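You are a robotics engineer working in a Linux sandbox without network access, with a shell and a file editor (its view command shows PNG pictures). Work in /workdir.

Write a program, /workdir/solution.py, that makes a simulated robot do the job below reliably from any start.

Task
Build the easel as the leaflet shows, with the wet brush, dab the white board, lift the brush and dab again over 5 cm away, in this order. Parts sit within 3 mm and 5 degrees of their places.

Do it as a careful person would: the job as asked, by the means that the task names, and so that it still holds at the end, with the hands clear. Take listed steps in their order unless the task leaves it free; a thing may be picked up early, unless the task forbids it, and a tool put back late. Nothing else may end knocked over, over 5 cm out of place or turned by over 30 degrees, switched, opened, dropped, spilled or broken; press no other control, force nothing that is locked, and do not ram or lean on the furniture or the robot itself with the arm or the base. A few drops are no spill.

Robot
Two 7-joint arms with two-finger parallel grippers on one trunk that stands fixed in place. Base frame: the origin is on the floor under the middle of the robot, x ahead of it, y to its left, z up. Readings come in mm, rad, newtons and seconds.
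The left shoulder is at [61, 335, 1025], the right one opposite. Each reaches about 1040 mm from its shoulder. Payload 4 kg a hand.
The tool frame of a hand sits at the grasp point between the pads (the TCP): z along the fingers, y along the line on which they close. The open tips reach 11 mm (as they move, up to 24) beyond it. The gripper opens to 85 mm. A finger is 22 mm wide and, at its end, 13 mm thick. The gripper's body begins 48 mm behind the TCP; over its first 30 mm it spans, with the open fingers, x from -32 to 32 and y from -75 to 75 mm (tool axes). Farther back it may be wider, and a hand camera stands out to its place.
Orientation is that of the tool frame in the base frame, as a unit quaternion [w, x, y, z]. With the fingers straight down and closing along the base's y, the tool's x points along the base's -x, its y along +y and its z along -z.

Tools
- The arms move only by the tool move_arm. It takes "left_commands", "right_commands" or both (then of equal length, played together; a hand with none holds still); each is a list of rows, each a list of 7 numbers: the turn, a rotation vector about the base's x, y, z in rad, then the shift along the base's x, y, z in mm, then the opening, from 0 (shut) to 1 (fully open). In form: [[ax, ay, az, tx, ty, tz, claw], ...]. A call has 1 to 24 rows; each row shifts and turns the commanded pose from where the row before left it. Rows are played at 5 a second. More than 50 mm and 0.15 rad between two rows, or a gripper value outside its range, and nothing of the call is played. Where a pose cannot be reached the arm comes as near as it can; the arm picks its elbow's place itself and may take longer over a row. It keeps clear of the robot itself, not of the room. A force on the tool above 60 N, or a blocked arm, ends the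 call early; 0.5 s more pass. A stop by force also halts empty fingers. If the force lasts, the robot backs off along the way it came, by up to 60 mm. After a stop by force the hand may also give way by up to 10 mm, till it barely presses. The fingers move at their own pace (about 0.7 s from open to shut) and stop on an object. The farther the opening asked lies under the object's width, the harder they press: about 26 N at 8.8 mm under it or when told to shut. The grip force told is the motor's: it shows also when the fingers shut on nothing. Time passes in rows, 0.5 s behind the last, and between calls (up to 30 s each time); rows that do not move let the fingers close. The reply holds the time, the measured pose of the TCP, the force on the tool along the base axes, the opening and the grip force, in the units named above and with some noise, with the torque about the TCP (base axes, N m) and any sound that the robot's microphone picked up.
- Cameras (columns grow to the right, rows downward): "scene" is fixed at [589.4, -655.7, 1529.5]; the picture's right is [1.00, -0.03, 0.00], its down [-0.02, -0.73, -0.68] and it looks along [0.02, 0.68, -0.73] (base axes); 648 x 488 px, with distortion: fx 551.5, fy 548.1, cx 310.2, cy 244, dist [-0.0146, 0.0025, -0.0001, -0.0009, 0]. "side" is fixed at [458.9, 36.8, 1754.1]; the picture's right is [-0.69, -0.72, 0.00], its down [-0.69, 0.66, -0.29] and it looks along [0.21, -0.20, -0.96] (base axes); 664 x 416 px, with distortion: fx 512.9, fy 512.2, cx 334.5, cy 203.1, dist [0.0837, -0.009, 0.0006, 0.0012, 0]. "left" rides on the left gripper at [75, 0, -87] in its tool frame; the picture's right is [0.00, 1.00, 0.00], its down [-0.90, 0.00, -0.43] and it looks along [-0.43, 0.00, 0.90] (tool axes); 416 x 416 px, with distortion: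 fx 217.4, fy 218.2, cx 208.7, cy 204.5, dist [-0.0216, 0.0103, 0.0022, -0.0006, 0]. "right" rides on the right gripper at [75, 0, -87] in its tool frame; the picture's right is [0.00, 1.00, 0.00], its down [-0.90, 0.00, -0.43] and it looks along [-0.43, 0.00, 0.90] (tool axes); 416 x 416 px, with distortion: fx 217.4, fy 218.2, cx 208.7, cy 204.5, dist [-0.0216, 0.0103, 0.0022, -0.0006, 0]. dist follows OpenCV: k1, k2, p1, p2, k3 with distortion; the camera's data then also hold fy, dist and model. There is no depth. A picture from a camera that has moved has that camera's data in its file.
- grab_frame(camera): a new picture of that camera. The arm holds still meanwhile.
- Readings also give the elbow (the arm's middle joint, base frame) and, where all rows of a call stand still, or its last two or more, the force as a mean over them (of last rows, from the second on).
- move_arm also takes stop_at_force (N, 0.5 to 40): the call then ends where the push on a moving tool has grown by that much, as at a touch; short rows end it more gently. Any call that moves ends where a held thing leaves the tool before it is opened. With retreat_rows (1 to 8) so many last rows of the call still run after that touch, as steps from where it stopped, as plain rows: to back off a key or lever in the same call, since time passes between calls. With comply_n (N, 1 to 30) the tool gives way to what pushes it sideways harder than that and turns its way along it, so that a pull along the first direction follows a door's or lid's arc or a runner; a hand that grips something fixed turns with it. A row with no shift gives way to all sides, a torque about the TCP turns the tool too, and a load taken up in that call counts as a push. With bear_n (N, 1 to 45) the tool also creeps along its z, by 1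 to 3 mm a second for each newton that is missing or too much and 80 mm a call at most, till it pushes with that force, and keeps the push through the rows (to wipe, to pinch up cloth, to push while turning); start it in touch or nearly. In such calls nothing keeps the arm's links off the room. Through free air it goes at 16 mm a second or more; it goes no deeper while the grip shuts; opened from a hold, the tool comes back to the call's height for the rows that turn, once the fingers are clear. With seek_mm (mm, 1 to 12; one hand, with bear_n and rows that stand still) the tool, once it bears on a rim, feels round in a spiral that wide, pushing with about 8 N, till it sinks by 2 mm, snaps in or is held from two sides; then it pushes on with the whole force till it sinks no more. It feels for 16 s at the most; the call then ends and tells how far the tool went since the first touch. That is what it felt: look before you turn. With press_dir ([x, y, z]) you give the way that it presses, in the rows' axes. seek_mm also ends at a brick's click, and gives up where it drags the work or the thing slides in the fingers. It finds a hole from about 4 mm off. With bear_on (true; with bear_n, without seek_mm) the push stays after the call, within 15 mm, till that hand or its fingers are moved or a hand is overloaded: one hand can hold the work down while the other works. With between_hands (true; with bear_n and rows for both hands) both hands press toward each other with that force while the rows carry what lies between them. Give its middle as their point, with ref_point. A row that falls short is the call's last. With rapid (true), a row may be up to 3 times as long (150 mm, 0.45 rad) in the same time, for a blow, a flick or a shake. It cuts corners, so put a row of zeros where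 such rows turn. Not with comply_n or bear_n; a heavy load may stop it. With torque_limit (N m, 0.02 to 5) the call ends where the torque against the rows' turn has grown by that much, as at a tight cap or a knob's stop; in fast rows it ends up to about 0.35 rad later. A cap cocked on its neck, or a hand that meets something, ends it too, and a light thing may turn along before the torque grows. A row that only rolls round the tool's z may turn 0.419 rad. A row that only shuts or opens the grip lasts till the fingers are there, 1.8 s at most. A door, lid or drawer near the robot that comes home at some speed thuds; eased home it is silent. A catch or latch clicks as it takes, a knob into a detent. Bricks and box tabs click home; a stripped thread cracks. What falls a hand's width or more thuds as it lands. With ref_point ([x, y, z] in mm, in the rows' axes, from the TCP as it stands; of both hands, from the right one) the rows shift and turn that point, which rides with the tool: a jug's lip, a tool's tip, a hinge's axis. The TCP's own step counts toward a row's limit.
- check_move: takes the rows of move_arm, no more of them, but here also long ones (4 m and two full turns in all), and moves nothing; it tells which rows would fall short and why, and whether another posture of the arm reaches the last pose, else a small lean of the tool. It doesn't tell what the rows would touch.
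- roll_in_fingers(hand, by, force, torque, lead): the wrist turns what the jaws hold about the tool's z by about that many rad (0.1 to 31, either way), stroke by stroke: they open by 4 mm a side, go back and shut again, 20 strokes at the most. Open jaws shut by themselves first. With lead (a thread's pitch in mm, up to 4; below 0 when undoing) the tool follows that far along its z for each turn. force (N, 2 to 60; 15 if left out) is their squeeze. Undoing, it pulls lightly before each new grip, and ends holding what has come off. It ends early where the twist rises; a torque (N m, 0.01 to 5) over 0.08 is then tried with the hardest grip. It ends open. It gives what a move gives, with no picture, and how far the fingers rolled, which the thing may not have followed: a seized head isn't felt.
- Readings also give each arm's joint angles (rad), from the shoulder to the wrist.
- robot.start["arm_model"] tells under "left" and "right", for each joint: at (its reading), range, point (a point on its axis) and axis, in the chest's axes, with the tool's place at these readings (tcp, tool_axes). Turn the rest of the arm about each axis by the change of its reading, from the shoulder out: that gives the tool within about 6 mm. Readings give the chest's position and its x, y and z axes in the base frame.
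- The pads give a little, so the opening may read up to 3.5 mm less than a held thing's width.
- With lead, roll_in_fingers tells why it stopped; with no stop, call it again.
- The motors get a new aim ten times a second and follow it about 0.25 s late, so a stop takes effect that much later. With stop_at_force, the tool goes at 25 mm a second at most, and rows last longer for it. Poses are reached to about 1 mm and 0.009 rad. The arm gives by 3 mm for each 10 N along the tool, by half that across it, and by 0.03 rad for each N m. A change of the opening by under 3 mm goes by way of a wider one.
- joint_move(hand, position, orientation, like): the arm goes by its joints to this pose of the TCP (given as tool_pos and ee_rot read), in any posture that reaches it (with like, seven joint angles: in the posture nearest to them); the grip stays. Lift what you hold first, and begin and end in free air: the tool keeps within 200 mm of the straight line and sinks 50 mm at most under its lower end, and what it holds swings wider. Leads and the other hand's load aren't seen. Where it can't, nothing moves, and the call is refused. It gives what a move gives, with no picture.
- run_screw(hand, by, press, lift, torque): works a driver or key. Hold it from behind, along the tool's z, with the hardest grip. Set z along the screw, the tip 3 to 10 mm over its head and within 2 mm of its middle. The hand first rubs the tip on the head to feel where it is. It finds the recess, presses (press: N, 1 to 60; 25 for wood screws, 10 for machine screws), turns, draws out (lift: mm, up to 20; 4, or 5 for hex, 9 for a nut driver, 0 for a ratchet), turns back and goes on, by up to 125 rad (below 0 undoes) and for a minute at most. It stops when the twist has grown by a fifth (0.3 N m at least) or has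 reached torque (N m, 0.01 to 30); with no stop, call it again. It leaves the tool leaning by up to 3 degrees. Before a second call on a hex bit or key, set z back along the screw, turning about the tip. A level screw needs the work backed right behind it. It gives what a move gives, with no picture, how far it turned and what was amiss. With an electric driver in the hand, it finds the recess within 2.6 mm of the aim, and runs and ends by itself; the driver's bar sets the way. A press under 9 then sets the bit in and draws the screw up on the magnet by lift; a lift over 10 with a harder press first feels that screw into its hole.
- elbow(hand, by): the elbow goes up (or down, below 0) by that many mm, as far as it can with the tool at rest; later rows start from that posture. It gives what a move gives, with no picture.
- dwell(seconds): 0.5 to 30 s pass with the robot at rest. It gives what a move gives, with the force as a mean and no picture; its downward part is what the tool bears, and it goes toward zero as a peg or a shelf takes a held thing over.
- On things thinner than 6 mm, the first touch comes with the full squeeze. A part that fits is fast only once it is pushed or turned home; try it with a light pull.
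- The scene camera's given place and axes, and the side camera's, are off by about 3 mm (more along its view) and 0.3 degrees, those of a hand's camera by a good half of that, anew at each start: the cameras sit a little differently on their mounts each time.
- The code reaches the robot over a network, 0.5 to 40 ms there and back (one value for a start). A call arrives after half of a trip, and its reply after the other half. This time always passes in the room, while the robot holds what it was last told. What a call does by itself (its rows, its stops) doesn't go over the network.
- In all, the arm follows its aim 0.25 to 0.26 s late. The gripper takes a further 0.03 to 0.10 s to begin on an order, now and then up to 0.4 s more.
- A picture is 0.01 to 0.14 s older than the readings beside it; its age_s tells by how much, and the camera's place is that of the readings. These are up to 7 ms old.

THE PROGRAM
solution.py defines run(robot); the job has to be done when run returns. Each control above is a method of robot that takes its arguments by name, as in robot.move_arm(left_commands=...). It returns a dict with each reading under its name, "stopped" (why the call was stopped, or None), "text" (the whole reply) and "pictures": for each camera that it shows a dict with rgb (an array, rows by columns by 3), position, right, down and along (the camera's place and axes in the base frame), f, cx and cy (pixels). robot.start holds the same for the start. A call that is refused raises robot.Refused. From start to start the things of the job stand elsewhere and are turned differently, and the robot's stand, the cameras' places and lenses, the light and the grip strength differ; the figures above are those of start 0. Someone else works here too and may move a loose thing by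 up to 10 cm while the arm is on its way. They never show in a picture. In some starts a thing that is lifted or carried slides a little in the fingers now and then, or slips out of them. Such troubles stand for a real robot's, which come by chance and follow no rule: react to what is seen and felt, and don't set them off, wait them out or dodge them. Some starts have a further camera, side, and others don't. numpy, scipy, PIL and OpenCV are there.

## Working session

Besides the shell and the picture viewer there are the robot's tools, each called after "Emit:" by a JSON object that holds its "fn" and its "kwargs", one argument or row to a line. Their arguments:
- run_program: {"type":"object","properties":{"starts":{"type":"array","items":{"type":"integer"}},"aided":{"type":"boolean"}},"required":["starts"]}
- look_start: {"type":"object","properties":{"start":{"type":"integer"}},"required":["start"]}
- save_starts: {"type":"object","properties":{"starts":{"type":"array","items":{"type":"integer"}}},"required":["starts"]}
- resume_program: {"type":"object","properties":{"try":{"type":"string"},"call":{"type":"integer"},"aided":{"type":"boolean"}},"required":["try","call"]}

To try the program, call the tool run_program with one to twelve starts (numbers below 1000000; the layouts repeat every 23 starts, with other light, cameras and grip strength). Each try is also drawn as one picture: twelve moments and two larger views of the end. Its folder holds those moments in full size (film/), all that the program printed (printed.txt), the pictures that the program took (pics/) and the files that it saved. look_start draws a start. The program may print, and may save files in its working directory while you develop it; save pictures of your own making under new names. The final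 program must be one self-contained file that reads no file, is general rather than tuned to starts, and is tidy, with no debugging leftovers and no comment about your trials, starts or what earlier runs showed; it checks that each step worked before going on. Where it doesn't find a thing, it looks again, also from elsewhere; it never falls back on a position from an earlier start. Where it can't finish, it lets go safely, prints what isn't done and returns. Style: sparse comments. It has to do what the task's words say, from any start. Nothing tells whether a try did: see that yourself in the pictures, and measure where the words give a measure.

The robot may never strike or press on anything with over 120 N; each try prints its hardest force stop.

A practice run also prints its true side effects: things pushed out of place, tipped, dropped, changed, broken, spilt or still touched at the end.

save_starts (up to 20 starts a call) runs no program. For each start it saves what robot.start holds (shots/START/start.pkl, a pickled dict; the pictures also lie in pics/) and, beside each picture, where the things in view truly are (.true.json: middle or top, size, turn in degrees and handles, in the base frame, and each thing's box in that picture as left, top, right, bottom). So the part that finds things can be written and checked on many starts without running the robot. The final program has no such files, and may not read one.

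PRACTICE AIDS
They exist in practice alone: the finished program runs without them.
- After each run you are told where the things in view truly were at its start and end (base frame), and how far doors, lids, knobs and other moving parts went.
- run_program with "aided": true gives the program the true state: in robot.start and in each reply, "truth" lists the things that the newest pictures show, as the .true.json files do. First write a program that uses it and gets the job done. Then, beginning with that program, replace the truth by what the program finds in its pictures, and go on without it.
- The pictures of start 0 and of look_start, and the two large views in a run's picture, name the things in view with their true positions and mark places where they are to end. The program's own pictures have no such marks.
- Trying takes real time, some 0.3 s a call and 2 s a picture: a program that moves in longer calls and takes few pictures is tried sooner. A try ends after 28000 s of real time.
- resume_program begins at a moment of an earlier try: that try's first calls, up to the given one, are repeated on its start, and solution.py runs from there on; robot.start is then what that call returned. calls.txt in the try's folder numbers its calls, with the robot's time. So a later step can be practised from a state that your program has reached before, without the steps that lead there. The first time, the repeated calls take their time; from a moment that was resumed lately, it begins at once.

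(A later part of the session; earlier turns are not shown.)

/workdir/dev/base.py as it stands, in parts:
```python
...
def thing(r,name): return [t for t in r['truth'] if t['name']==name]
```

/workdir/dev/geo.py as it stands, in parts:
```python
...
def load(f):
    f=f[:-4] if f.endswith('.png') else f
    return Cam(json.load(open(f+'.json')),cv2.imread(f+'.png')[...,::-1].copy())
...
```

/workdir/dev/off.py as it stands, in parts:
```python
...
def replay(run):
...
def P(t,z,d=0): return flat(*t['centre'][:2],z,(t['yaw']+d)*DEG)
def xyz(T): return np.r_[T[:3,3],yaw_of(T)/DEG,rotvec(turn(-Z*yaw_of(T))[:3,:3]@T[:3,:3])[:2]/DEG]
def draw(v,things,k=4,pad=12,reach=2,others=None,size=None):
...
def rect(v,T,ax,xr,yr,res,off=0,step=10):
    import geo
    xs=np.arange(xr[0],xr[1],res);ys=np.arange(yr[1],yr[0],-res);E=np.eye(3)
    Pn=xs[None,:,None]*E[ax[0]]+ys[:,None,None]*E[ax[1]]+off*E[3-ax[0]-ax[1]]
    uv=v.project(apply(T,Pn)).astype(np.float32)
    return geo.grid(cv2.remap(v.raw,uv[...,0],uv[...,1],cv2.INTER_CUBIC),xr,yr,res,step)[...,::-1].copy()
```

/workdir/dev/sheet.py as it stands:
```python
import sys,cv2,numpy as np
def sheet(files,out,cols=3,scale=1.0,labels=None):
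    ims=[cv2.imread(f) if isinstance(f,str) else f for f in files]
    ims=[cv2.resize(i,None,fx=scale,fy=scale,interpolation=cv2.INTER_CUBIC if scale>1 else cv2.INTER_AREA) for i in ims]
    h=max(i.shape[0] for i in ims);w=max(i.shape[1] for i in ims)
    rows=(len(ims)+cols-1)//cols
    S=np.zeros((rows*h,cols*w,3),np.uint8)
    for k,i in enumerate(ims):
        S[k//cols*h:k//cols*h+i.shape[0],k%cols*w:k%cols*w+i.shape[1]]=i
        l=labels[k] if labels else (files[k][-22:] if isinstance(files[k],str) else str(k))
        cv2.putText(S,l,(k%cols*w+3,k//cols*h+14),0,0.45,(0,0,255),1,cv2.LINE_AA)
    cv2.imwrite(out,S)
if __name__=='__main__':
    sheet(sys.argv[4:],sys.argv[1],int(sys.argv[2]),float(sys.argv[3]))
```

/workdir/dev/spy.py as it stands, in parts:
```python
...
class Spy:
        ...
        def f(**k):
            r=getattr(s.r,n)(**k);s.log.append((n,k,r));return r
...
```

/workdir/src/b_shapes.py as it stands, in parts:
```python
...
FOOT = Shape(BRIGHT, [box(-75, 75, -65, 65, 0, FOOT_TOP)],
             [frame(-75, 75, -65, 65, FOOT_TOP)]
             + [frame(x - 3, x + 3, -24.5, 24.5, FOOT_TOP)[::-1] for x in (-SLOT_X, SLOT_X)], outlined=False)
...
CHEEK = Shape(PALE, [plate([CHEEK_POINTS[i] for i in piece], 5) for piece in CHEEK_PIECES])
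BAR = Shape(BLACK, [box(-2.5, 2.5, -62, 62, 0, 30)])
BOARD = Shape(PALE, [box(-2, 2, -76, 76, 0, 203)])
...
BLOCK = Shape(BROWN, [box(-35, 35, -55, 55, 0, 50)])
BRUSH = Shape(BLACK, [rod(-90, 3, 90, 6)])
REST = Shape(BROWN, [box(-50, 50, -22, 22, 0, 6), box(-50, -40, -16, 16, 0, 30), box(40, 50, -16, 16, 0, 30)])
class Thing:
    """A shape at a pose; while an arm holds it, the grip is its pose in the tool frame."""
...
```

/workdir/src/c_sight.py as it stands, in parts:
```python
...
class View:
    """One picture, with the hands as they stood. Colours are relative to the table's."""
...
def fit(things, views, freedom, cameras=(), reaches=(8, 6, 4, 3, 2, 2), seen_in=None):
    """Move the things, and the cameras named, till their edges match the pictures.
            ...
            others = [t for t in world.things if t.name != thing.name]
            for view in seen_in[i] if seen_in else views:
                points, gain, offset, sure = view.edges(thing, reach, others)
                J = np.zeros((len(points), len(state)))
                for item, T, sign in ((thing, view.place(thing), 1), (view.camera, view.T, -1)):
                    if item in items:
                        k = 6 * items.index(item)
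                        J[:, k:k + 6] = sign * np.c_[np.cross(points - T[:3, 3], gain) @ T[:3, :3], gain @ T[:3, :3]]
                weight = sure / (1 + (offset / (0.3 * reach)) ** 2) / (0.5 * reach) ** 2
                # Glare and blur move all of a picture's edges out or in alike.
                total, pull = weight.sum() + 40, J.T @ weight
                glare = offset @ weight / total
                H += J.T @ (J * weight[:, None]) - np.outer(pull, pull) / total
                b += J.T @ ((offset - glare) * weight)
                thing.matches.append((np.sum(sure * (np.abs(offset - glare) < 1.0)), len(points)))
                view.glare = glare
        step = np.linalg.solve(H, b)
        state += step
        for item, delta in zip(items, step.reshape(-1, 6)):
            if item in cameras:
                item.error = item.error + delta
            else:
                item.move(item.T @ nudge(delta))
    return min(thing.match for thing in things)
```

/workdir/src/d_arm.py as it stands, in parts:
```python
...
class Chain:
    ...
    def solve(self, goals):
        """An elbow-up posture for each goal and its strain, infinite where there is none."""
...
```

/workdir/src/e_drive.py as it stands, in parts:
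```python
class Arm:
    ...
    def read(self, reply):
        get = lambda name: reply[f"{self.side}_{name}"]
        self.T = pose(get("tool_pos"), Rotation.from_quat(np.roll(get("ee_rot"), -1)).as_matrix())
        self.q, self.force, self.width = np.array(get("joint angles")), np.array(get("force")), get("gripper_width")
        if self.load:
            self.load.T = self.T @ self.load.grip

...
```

View /workdir/out/a.png

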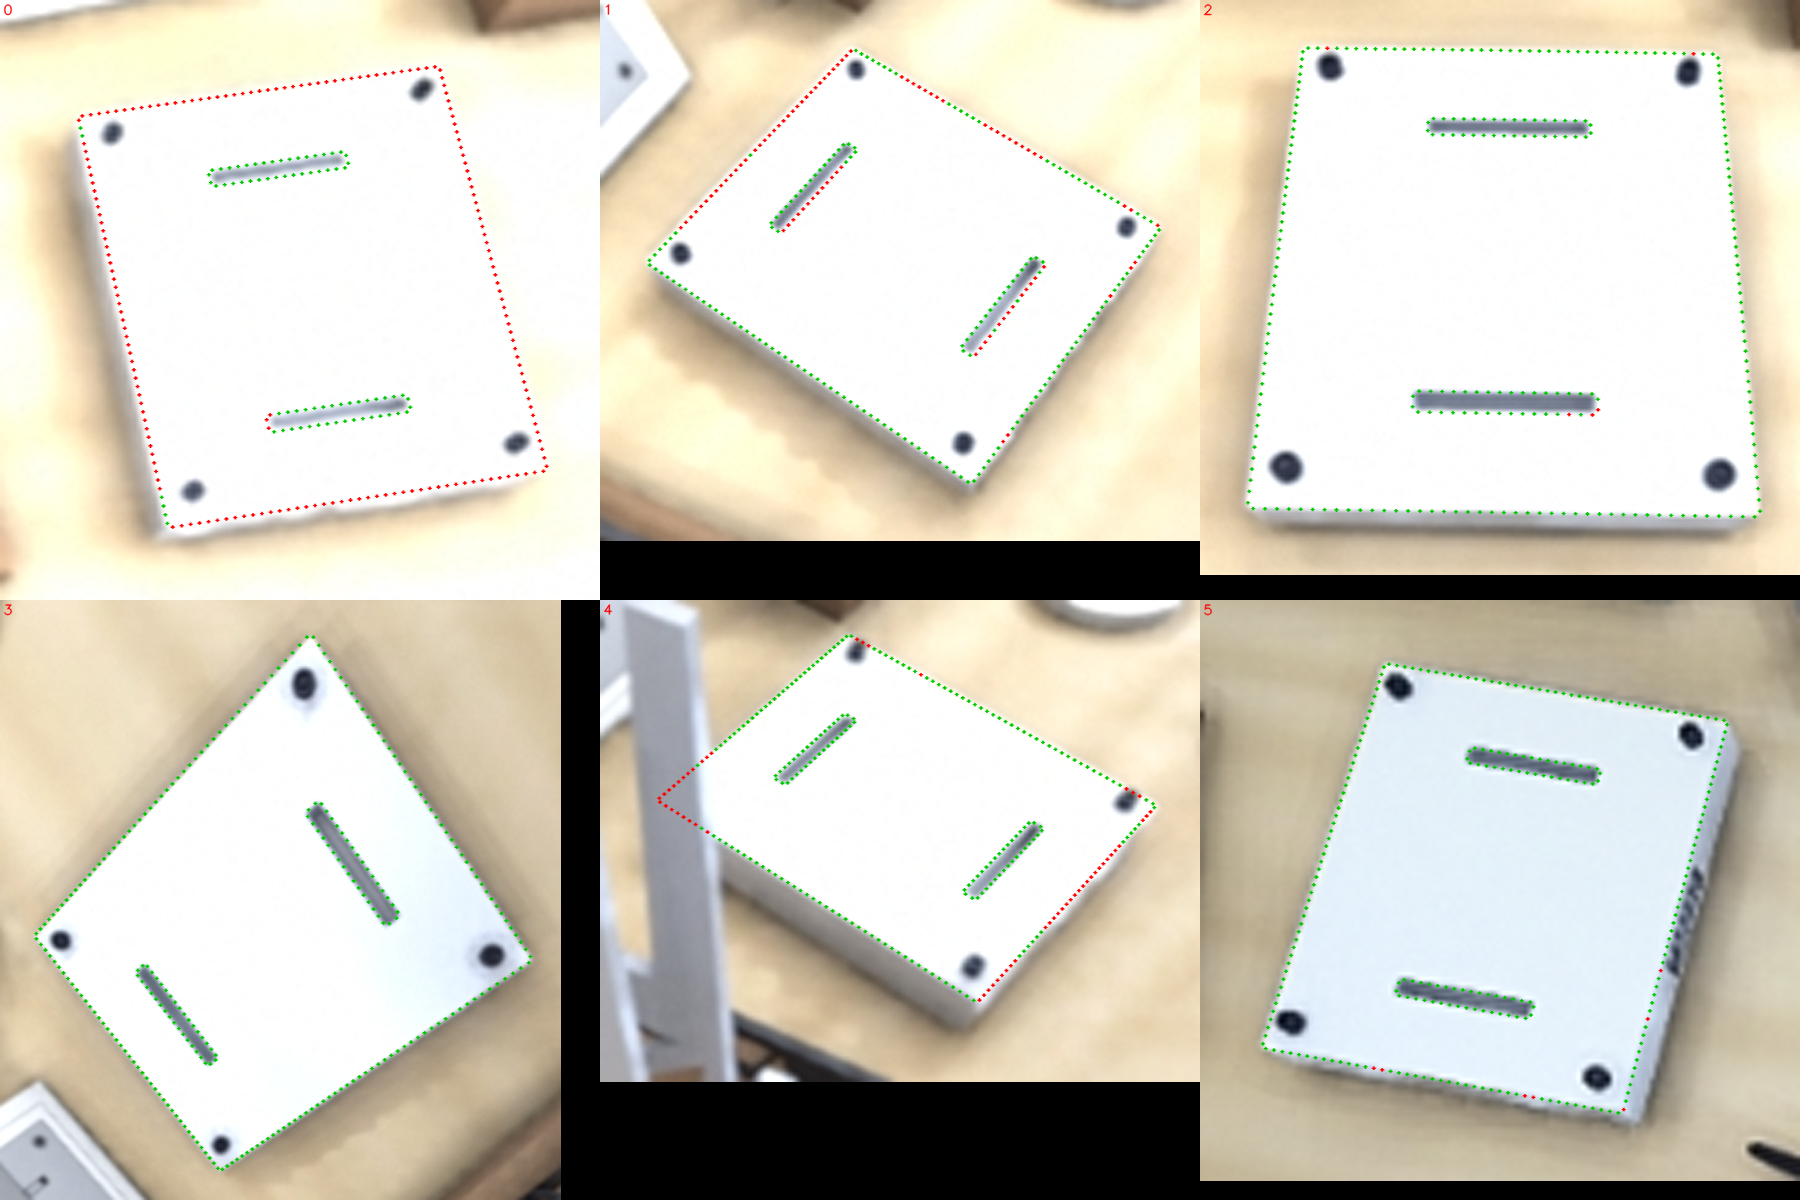

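```bash
cd /workdir; python - <<'E'
p='/workdir/src/c_sight.py';s=open(p).read()
a=s.index("                weight = sure / (1 +");b=s.index("        step = np.linalg.solve(H, b)")
s=s[:a]+"""                # Glare and blur move all of a picture's edges out or in alike.
                glare = np.clip(np.median(np.r_[offset[sure > 0.5], 0]), -0.3, 0.9) * (reach < 4)
                weight = sure / (1 + ((offset - glare) / (0.3 * reach)) ** 2) / (0.5 * reach) ** 2
                total, pull = weight.sum() + 6, J.T @ weight
                H += J.T @ (J * weight[:, None]) - np.outer(pull, pull) / total
                b += J.T @ (offset * weight) - pull * (offset @ weight) / total
                thing.matches.append((np.sum(sure * (np.abs(offset - glare) < 1.0)), len(points)))
"""+s[b:]
open(p,'w').write(s)
E
cat >> dev/off.py <<'E'
import json
def loadview(f,w):
    p=json.load(open(f[:-4]+'.json'));p['rgb']=cv2.imread(f)[...,::-1].copy();n=f[:-4].split('_')[-1]
    arms,w.arms=w.arms,[];v=View(p,w.cameras[n],w);w.arms=arms;v.name=n;v.raw=p['rgb'];return v
def cal(run):
    w,V,T,log=replay(run);foot=Thing('foot',FOOT,P(T['easel foot'][-1],740));H=[v for v in V if v.name in('left','right')]
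    fit([foot],H,np.array([.001,.001,.1,10,10,3]),[w.cameras['left'],w.cameras['right']]);w.things.append(foot)
    return w,H,T,foot
E
cat > /tmp/t.py <<'E'
exec(open('/workdir/dev/off.py').read())
w,H,T,foot=cal('011_start5');print(xyz(foot.T),w.cameras['left'].error[3:],np.array([m[0]/max(1,m[1]) for m in foot.matches]))
w,H,T,foot=cal('011_start0');print(xyz(foot.T))
for k,v in T.items():
    if k.split()[0] in('easel','cross','white','wet','brush'): print(v)
print(sorted(glob.glob('runs/00[567]_start0/pics/0[0-9][1-9]*[lr]*t.png')))
ck=[Thing('c%d'%i,CHEEK,P(t,746)) for i,t in enumerate(T['easel cheek'])];w.things+=ck
bar=Thing('bar',BAR,P(T['cross bar'][0],749));w.things.append(bar)
bd=Thing('bd',BOARD,P(T['white board'][0],746,90));bl=Thing('bl',BLOCK,P(T['white board holder'][0],740,90));br=Thing('br',BRUSH,P(T['wet brush'][0],768));rs=Thing('rs',REST,P(T['brush rest'][0],740))
v7=lambda n:loadview(glob.glob(f'runs/007_start0/pics/{n}_*.png')[0],w)
sheet([rect(v7('034'),bar.T,(1,2),(-70,70),(-12,40),.15,off=2.5),rect(H[2],bar.T,(1,2),(-70,70),(-12,40),.15,off=2.5),
 rect(v7('014'),br.T,(0,1),(-95,95),(-35,35),.2),rect(v7('018'),br.T,(0,2),(-95,95),(-40,30),.2),rect(H[9],br.T,(0,1),(-95,95),(-35,35),.2),rect(H[10],br.T,(0,1),(-95,95),(-35,35),.2)],'out/a.png',2)
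E
python /tmp/t.py
```

```text
[674.91  12.66 740.22  -0.95  -0.    -0.04] [-1.34 -2.18  2.13] [0.54 0.9  0.8  0.89 1.   1.   0.96 0.74 0.94 0.95 0.99 0.97 0.99 1.   1.   0.89 0.98 0.99 0.23 0.21]
[ 685.97  -40.19  739.99 -174.99   -0.04    0.04]
[{'name': 'easel foot', 'centre': [686.0, -40.0, 752.0], 'size': [150.0, 130.0, 23.0], 'yaw': -175.0, 'tilt': 0, 'foot_top_z': [740.0, 763.0]}]
[{'name': 'easel cheek', 'centre': [698.0, 171.0, 827.0], 'size': [5.0, 88.0, 162.0], 'yaw': -60.0, 'tilt': 0, 'foot_top_z': [746.0, 908.0]}, {'name': 'easel cheek', 'centre': [719.0, 134.0, 827.0], 'size': [5.0, 88.0, 162.0], 'yaw': -60.0, 'tilt': 0, 'foot_top_z': [746.0, 908.0]}]
[{'name': 'cross bar', 'centre': [739.0, 97.0, 764.0], 'size': [124.0, 5.0, 30.0], 'yaw': 30.0, 'tilt': 0, 'foot_top_z': [749.0, 779.0]}]
[{'name': 'white board', 'centre': [841.0, -190.0, 848.0], 'size': [152.0, 203.0, 4.0], 'yaw': -93.0, 'tilt': 90, 'foot_top_z': [746.0, 949.0]}]
[{'name': 'wet brush', 'centre': [548.0, -233.0, 768.0], 'size': [180.0, 12.0, 12.0], 'yaw': -71.0, 'tilt': 0, 'foot_top_z': [762.0, 774.0]}]
[{'name': 'brush rest', 'centre': [548.0, -233.0, 755.0], 'size': [100.0, 44.0, 30.0], 'yaw': -71.0, 'tilt': 0, 'foot_top_z': [740.0, 770.0]}]
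[{'name': 'easel parts holder', 'centre': [718.0, 134.0, 749.0], 'size': [120.0, 140.0, 18.0], 'yaw': -60.0, 'tilt': 0, 'foot_top_z': [740.0, 758.0]}]
[{'name': 'white board holder', 'centre': [841.0, -190.0, 765.0], 'size': [110.0, 70.0, 50.0], 'yaw': -93.0, 'tilt': 0, 'foot_top_z': [740.0, 790.0]}]
['runs/005_start0/pics/005_left.png', 'runs/005_start0/pics/007_left.png', 'runs/005_start0/pics/009_left.png', 'runs/005_start0/pics/012_left.png', 'runs/005_start0/pics/014_left.png', 'runs/005_start0/pics/025_left.png', 'runs/005_start0/pics/029_left.png', 'runs/005_start0/pics/035_left.png', 'runs/005_start0/pics/037_left.png', 'runs/005_start0/pics/044_right.png', 'runs/005_start0/pics/046_right.png', 'runs/006_start0/pics/005_left.png', 'runs/006_start0/pics/008_left.png', 'runs/006_start0/pics/012_left.png', 'runs/006_start0/pics/015_left.png', 'runs/006_start0/pics/023_right.png', 'runs/006_start0/pics/025_right.png', 'runs/006_start0/pics/027_right.png', 'runs/006_start0/pics/028_left.png', 'runs/006_start0/pics/041_left.png', 'runs/007_start0/pics/014_right.png', 'runs/007_start0/pics/018_right.png', 'runs/007_start0/pics/021_right.png', 'runs/007_start0/pics/025_right.png', 'runs/007_start0/pics/028_right.png', 'runs/007_start0/pics/034_right.png']
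```

View /workdir/out/a.png

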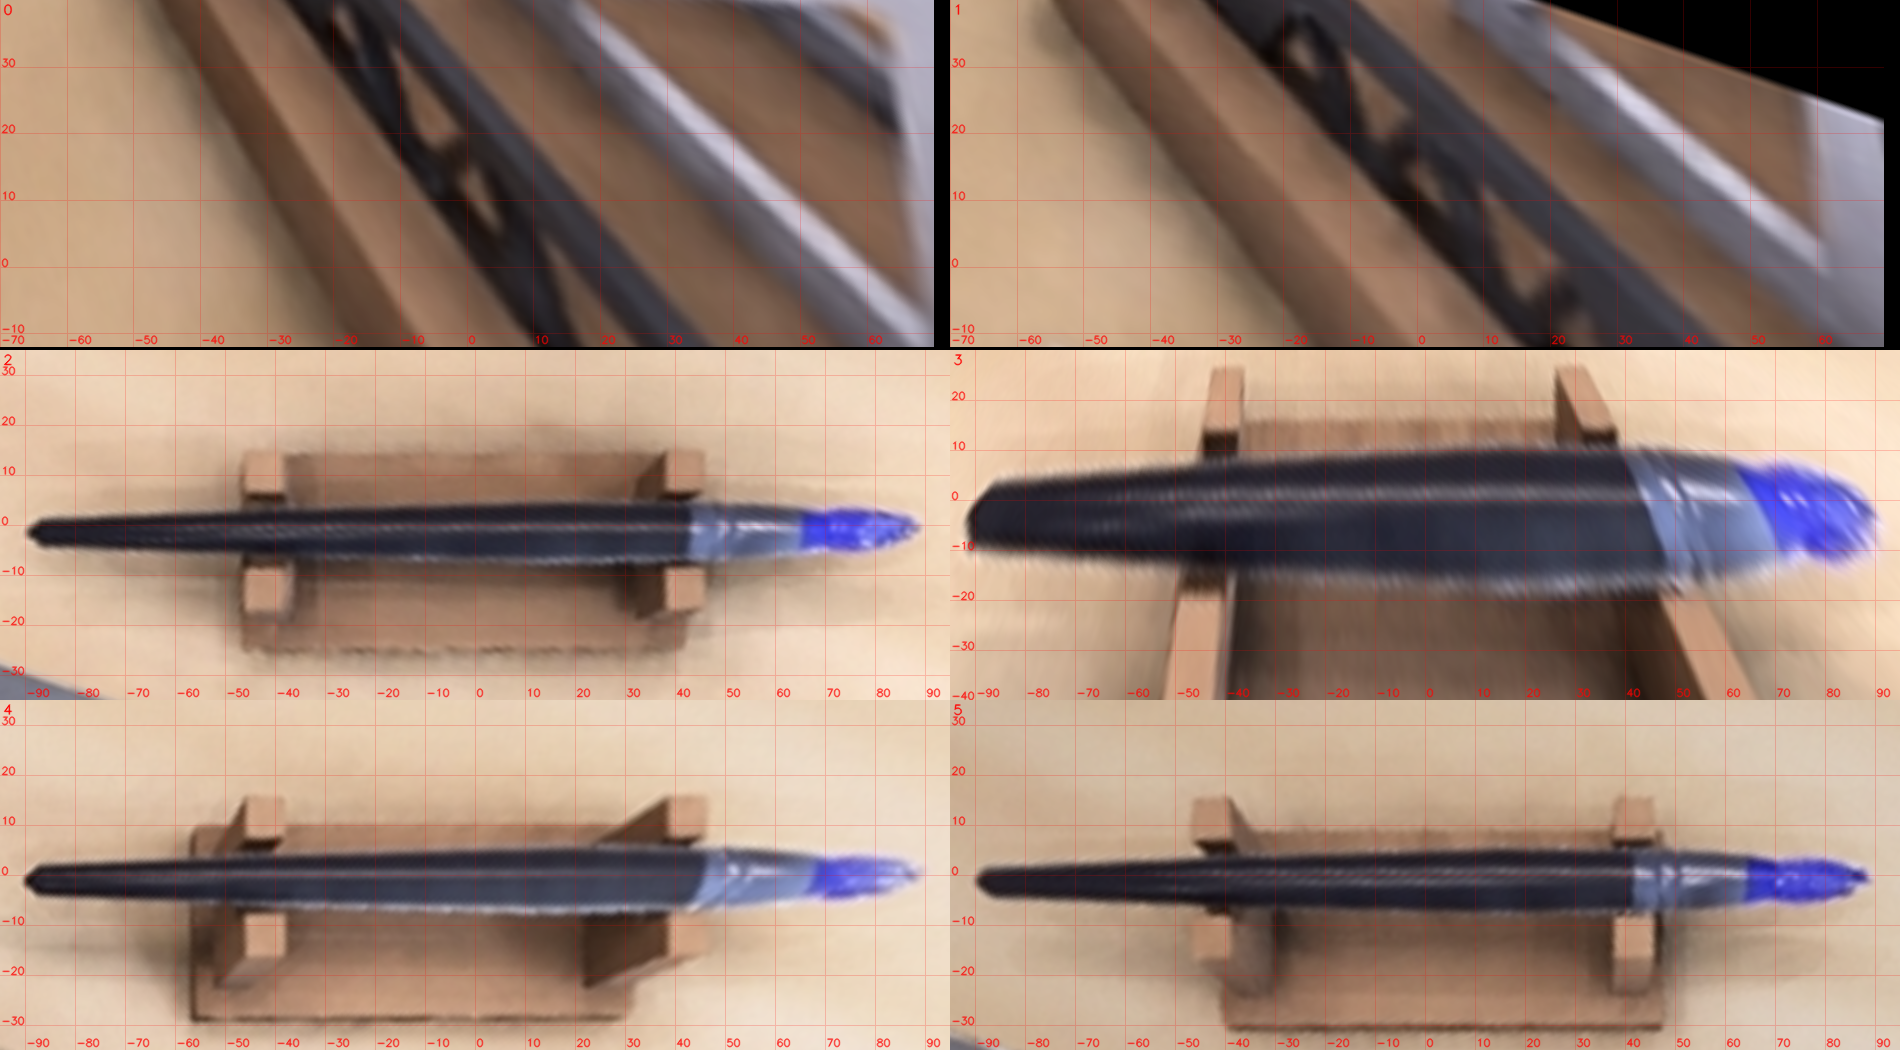

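```bash
cd /workdir; cat > /tmp/t.py <<'E'
exec(open('/workdir/dev/off.py').read())
w,H,T,foot=cal('011_start0')
ck=[Thing('c%d'%i,CHEEK,P(t,746)) for i,t in enumerate(T['easel cheek'])];w.things+=ck
bar=Thing('bar',BAR,P(T['cross bar'][0],749,90));w.things.append(bar)
bd=Thing('bd',BOARD,P(T['white board'][0],746,90));bl=Thing('bl',BLOCK,P(T['white board holder'][0],740,90));w.things+=[bd,bl]
vv=lambda r,n:loadview(glob.glob(f'runs/00{r}_start0/pics/{n}_*.png')[0],w)
C=[vv(5,n) for n in('025','029','035','037')]+H[-2:]
print(fit(ck,C,np.array([.02,.02,.05,3,3,1]),reaches=(4,3,2,2)),[xyz(c.T) for c in ck],ck[0].matches)
B=[vv(7,'025'),vv(7,'028'),H[7],H[8]]
print(fit([bd],B,np.array([.02,.02,.05,3,3,1]),reaches=(4,3,2,2)),xyz(bd.T),bd.matches)
sheet([rect(vv(7,'034'),bar.T,(1,2),(-70,70),(-12,40),.22,off=-2.5),rect(H[2],bar.T,(1,2),(-70,70),(-12,40),.22,off=-2.5),rect(H[4],bar.T,(1,2),(-70,70),(-12,40),.22,off=-2.5)],'out/b.png',3)
sheet([draw(v,ck,size=630) for v in (C[0],C[2],C[4])]+[draw(v,[bd,bl],size=630) for v in B[:3]],'out/a.png',3)
a,b=cv2.imread('out/a.png'),cv2.imread('out/b.png');b=cv2.resize(b,(a.shape[1],b.shape[0]));cv2.imwrite('out/a.png',np.vstack([a,b]))
E
python /tmp/t.py
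```

```text
0.7623471849747286 [array([696.75, 170.45, 746.51, -60.01,   0.5 ,   0.18]), array([717.71, 133.66, 746.51, -60.22,   0.47,  -0.03])] [(np.float64(0.0), 0), (np.float32(173.0), 174), (np.float32(170.96143), 259), (np.float32(134.58467), 247), (np.float32(191.53317), 235), (np.float32(186.45694), 190)]
0.7322526239539562 [ 841.2  -189.88  745.38   -2.8     0.06   -0.33] [(np.float32(111.323814), 194), (np.float32(142.92293), 187), (np.float32(168.11882), 192), (np.float32(138.53995), 193)]
```

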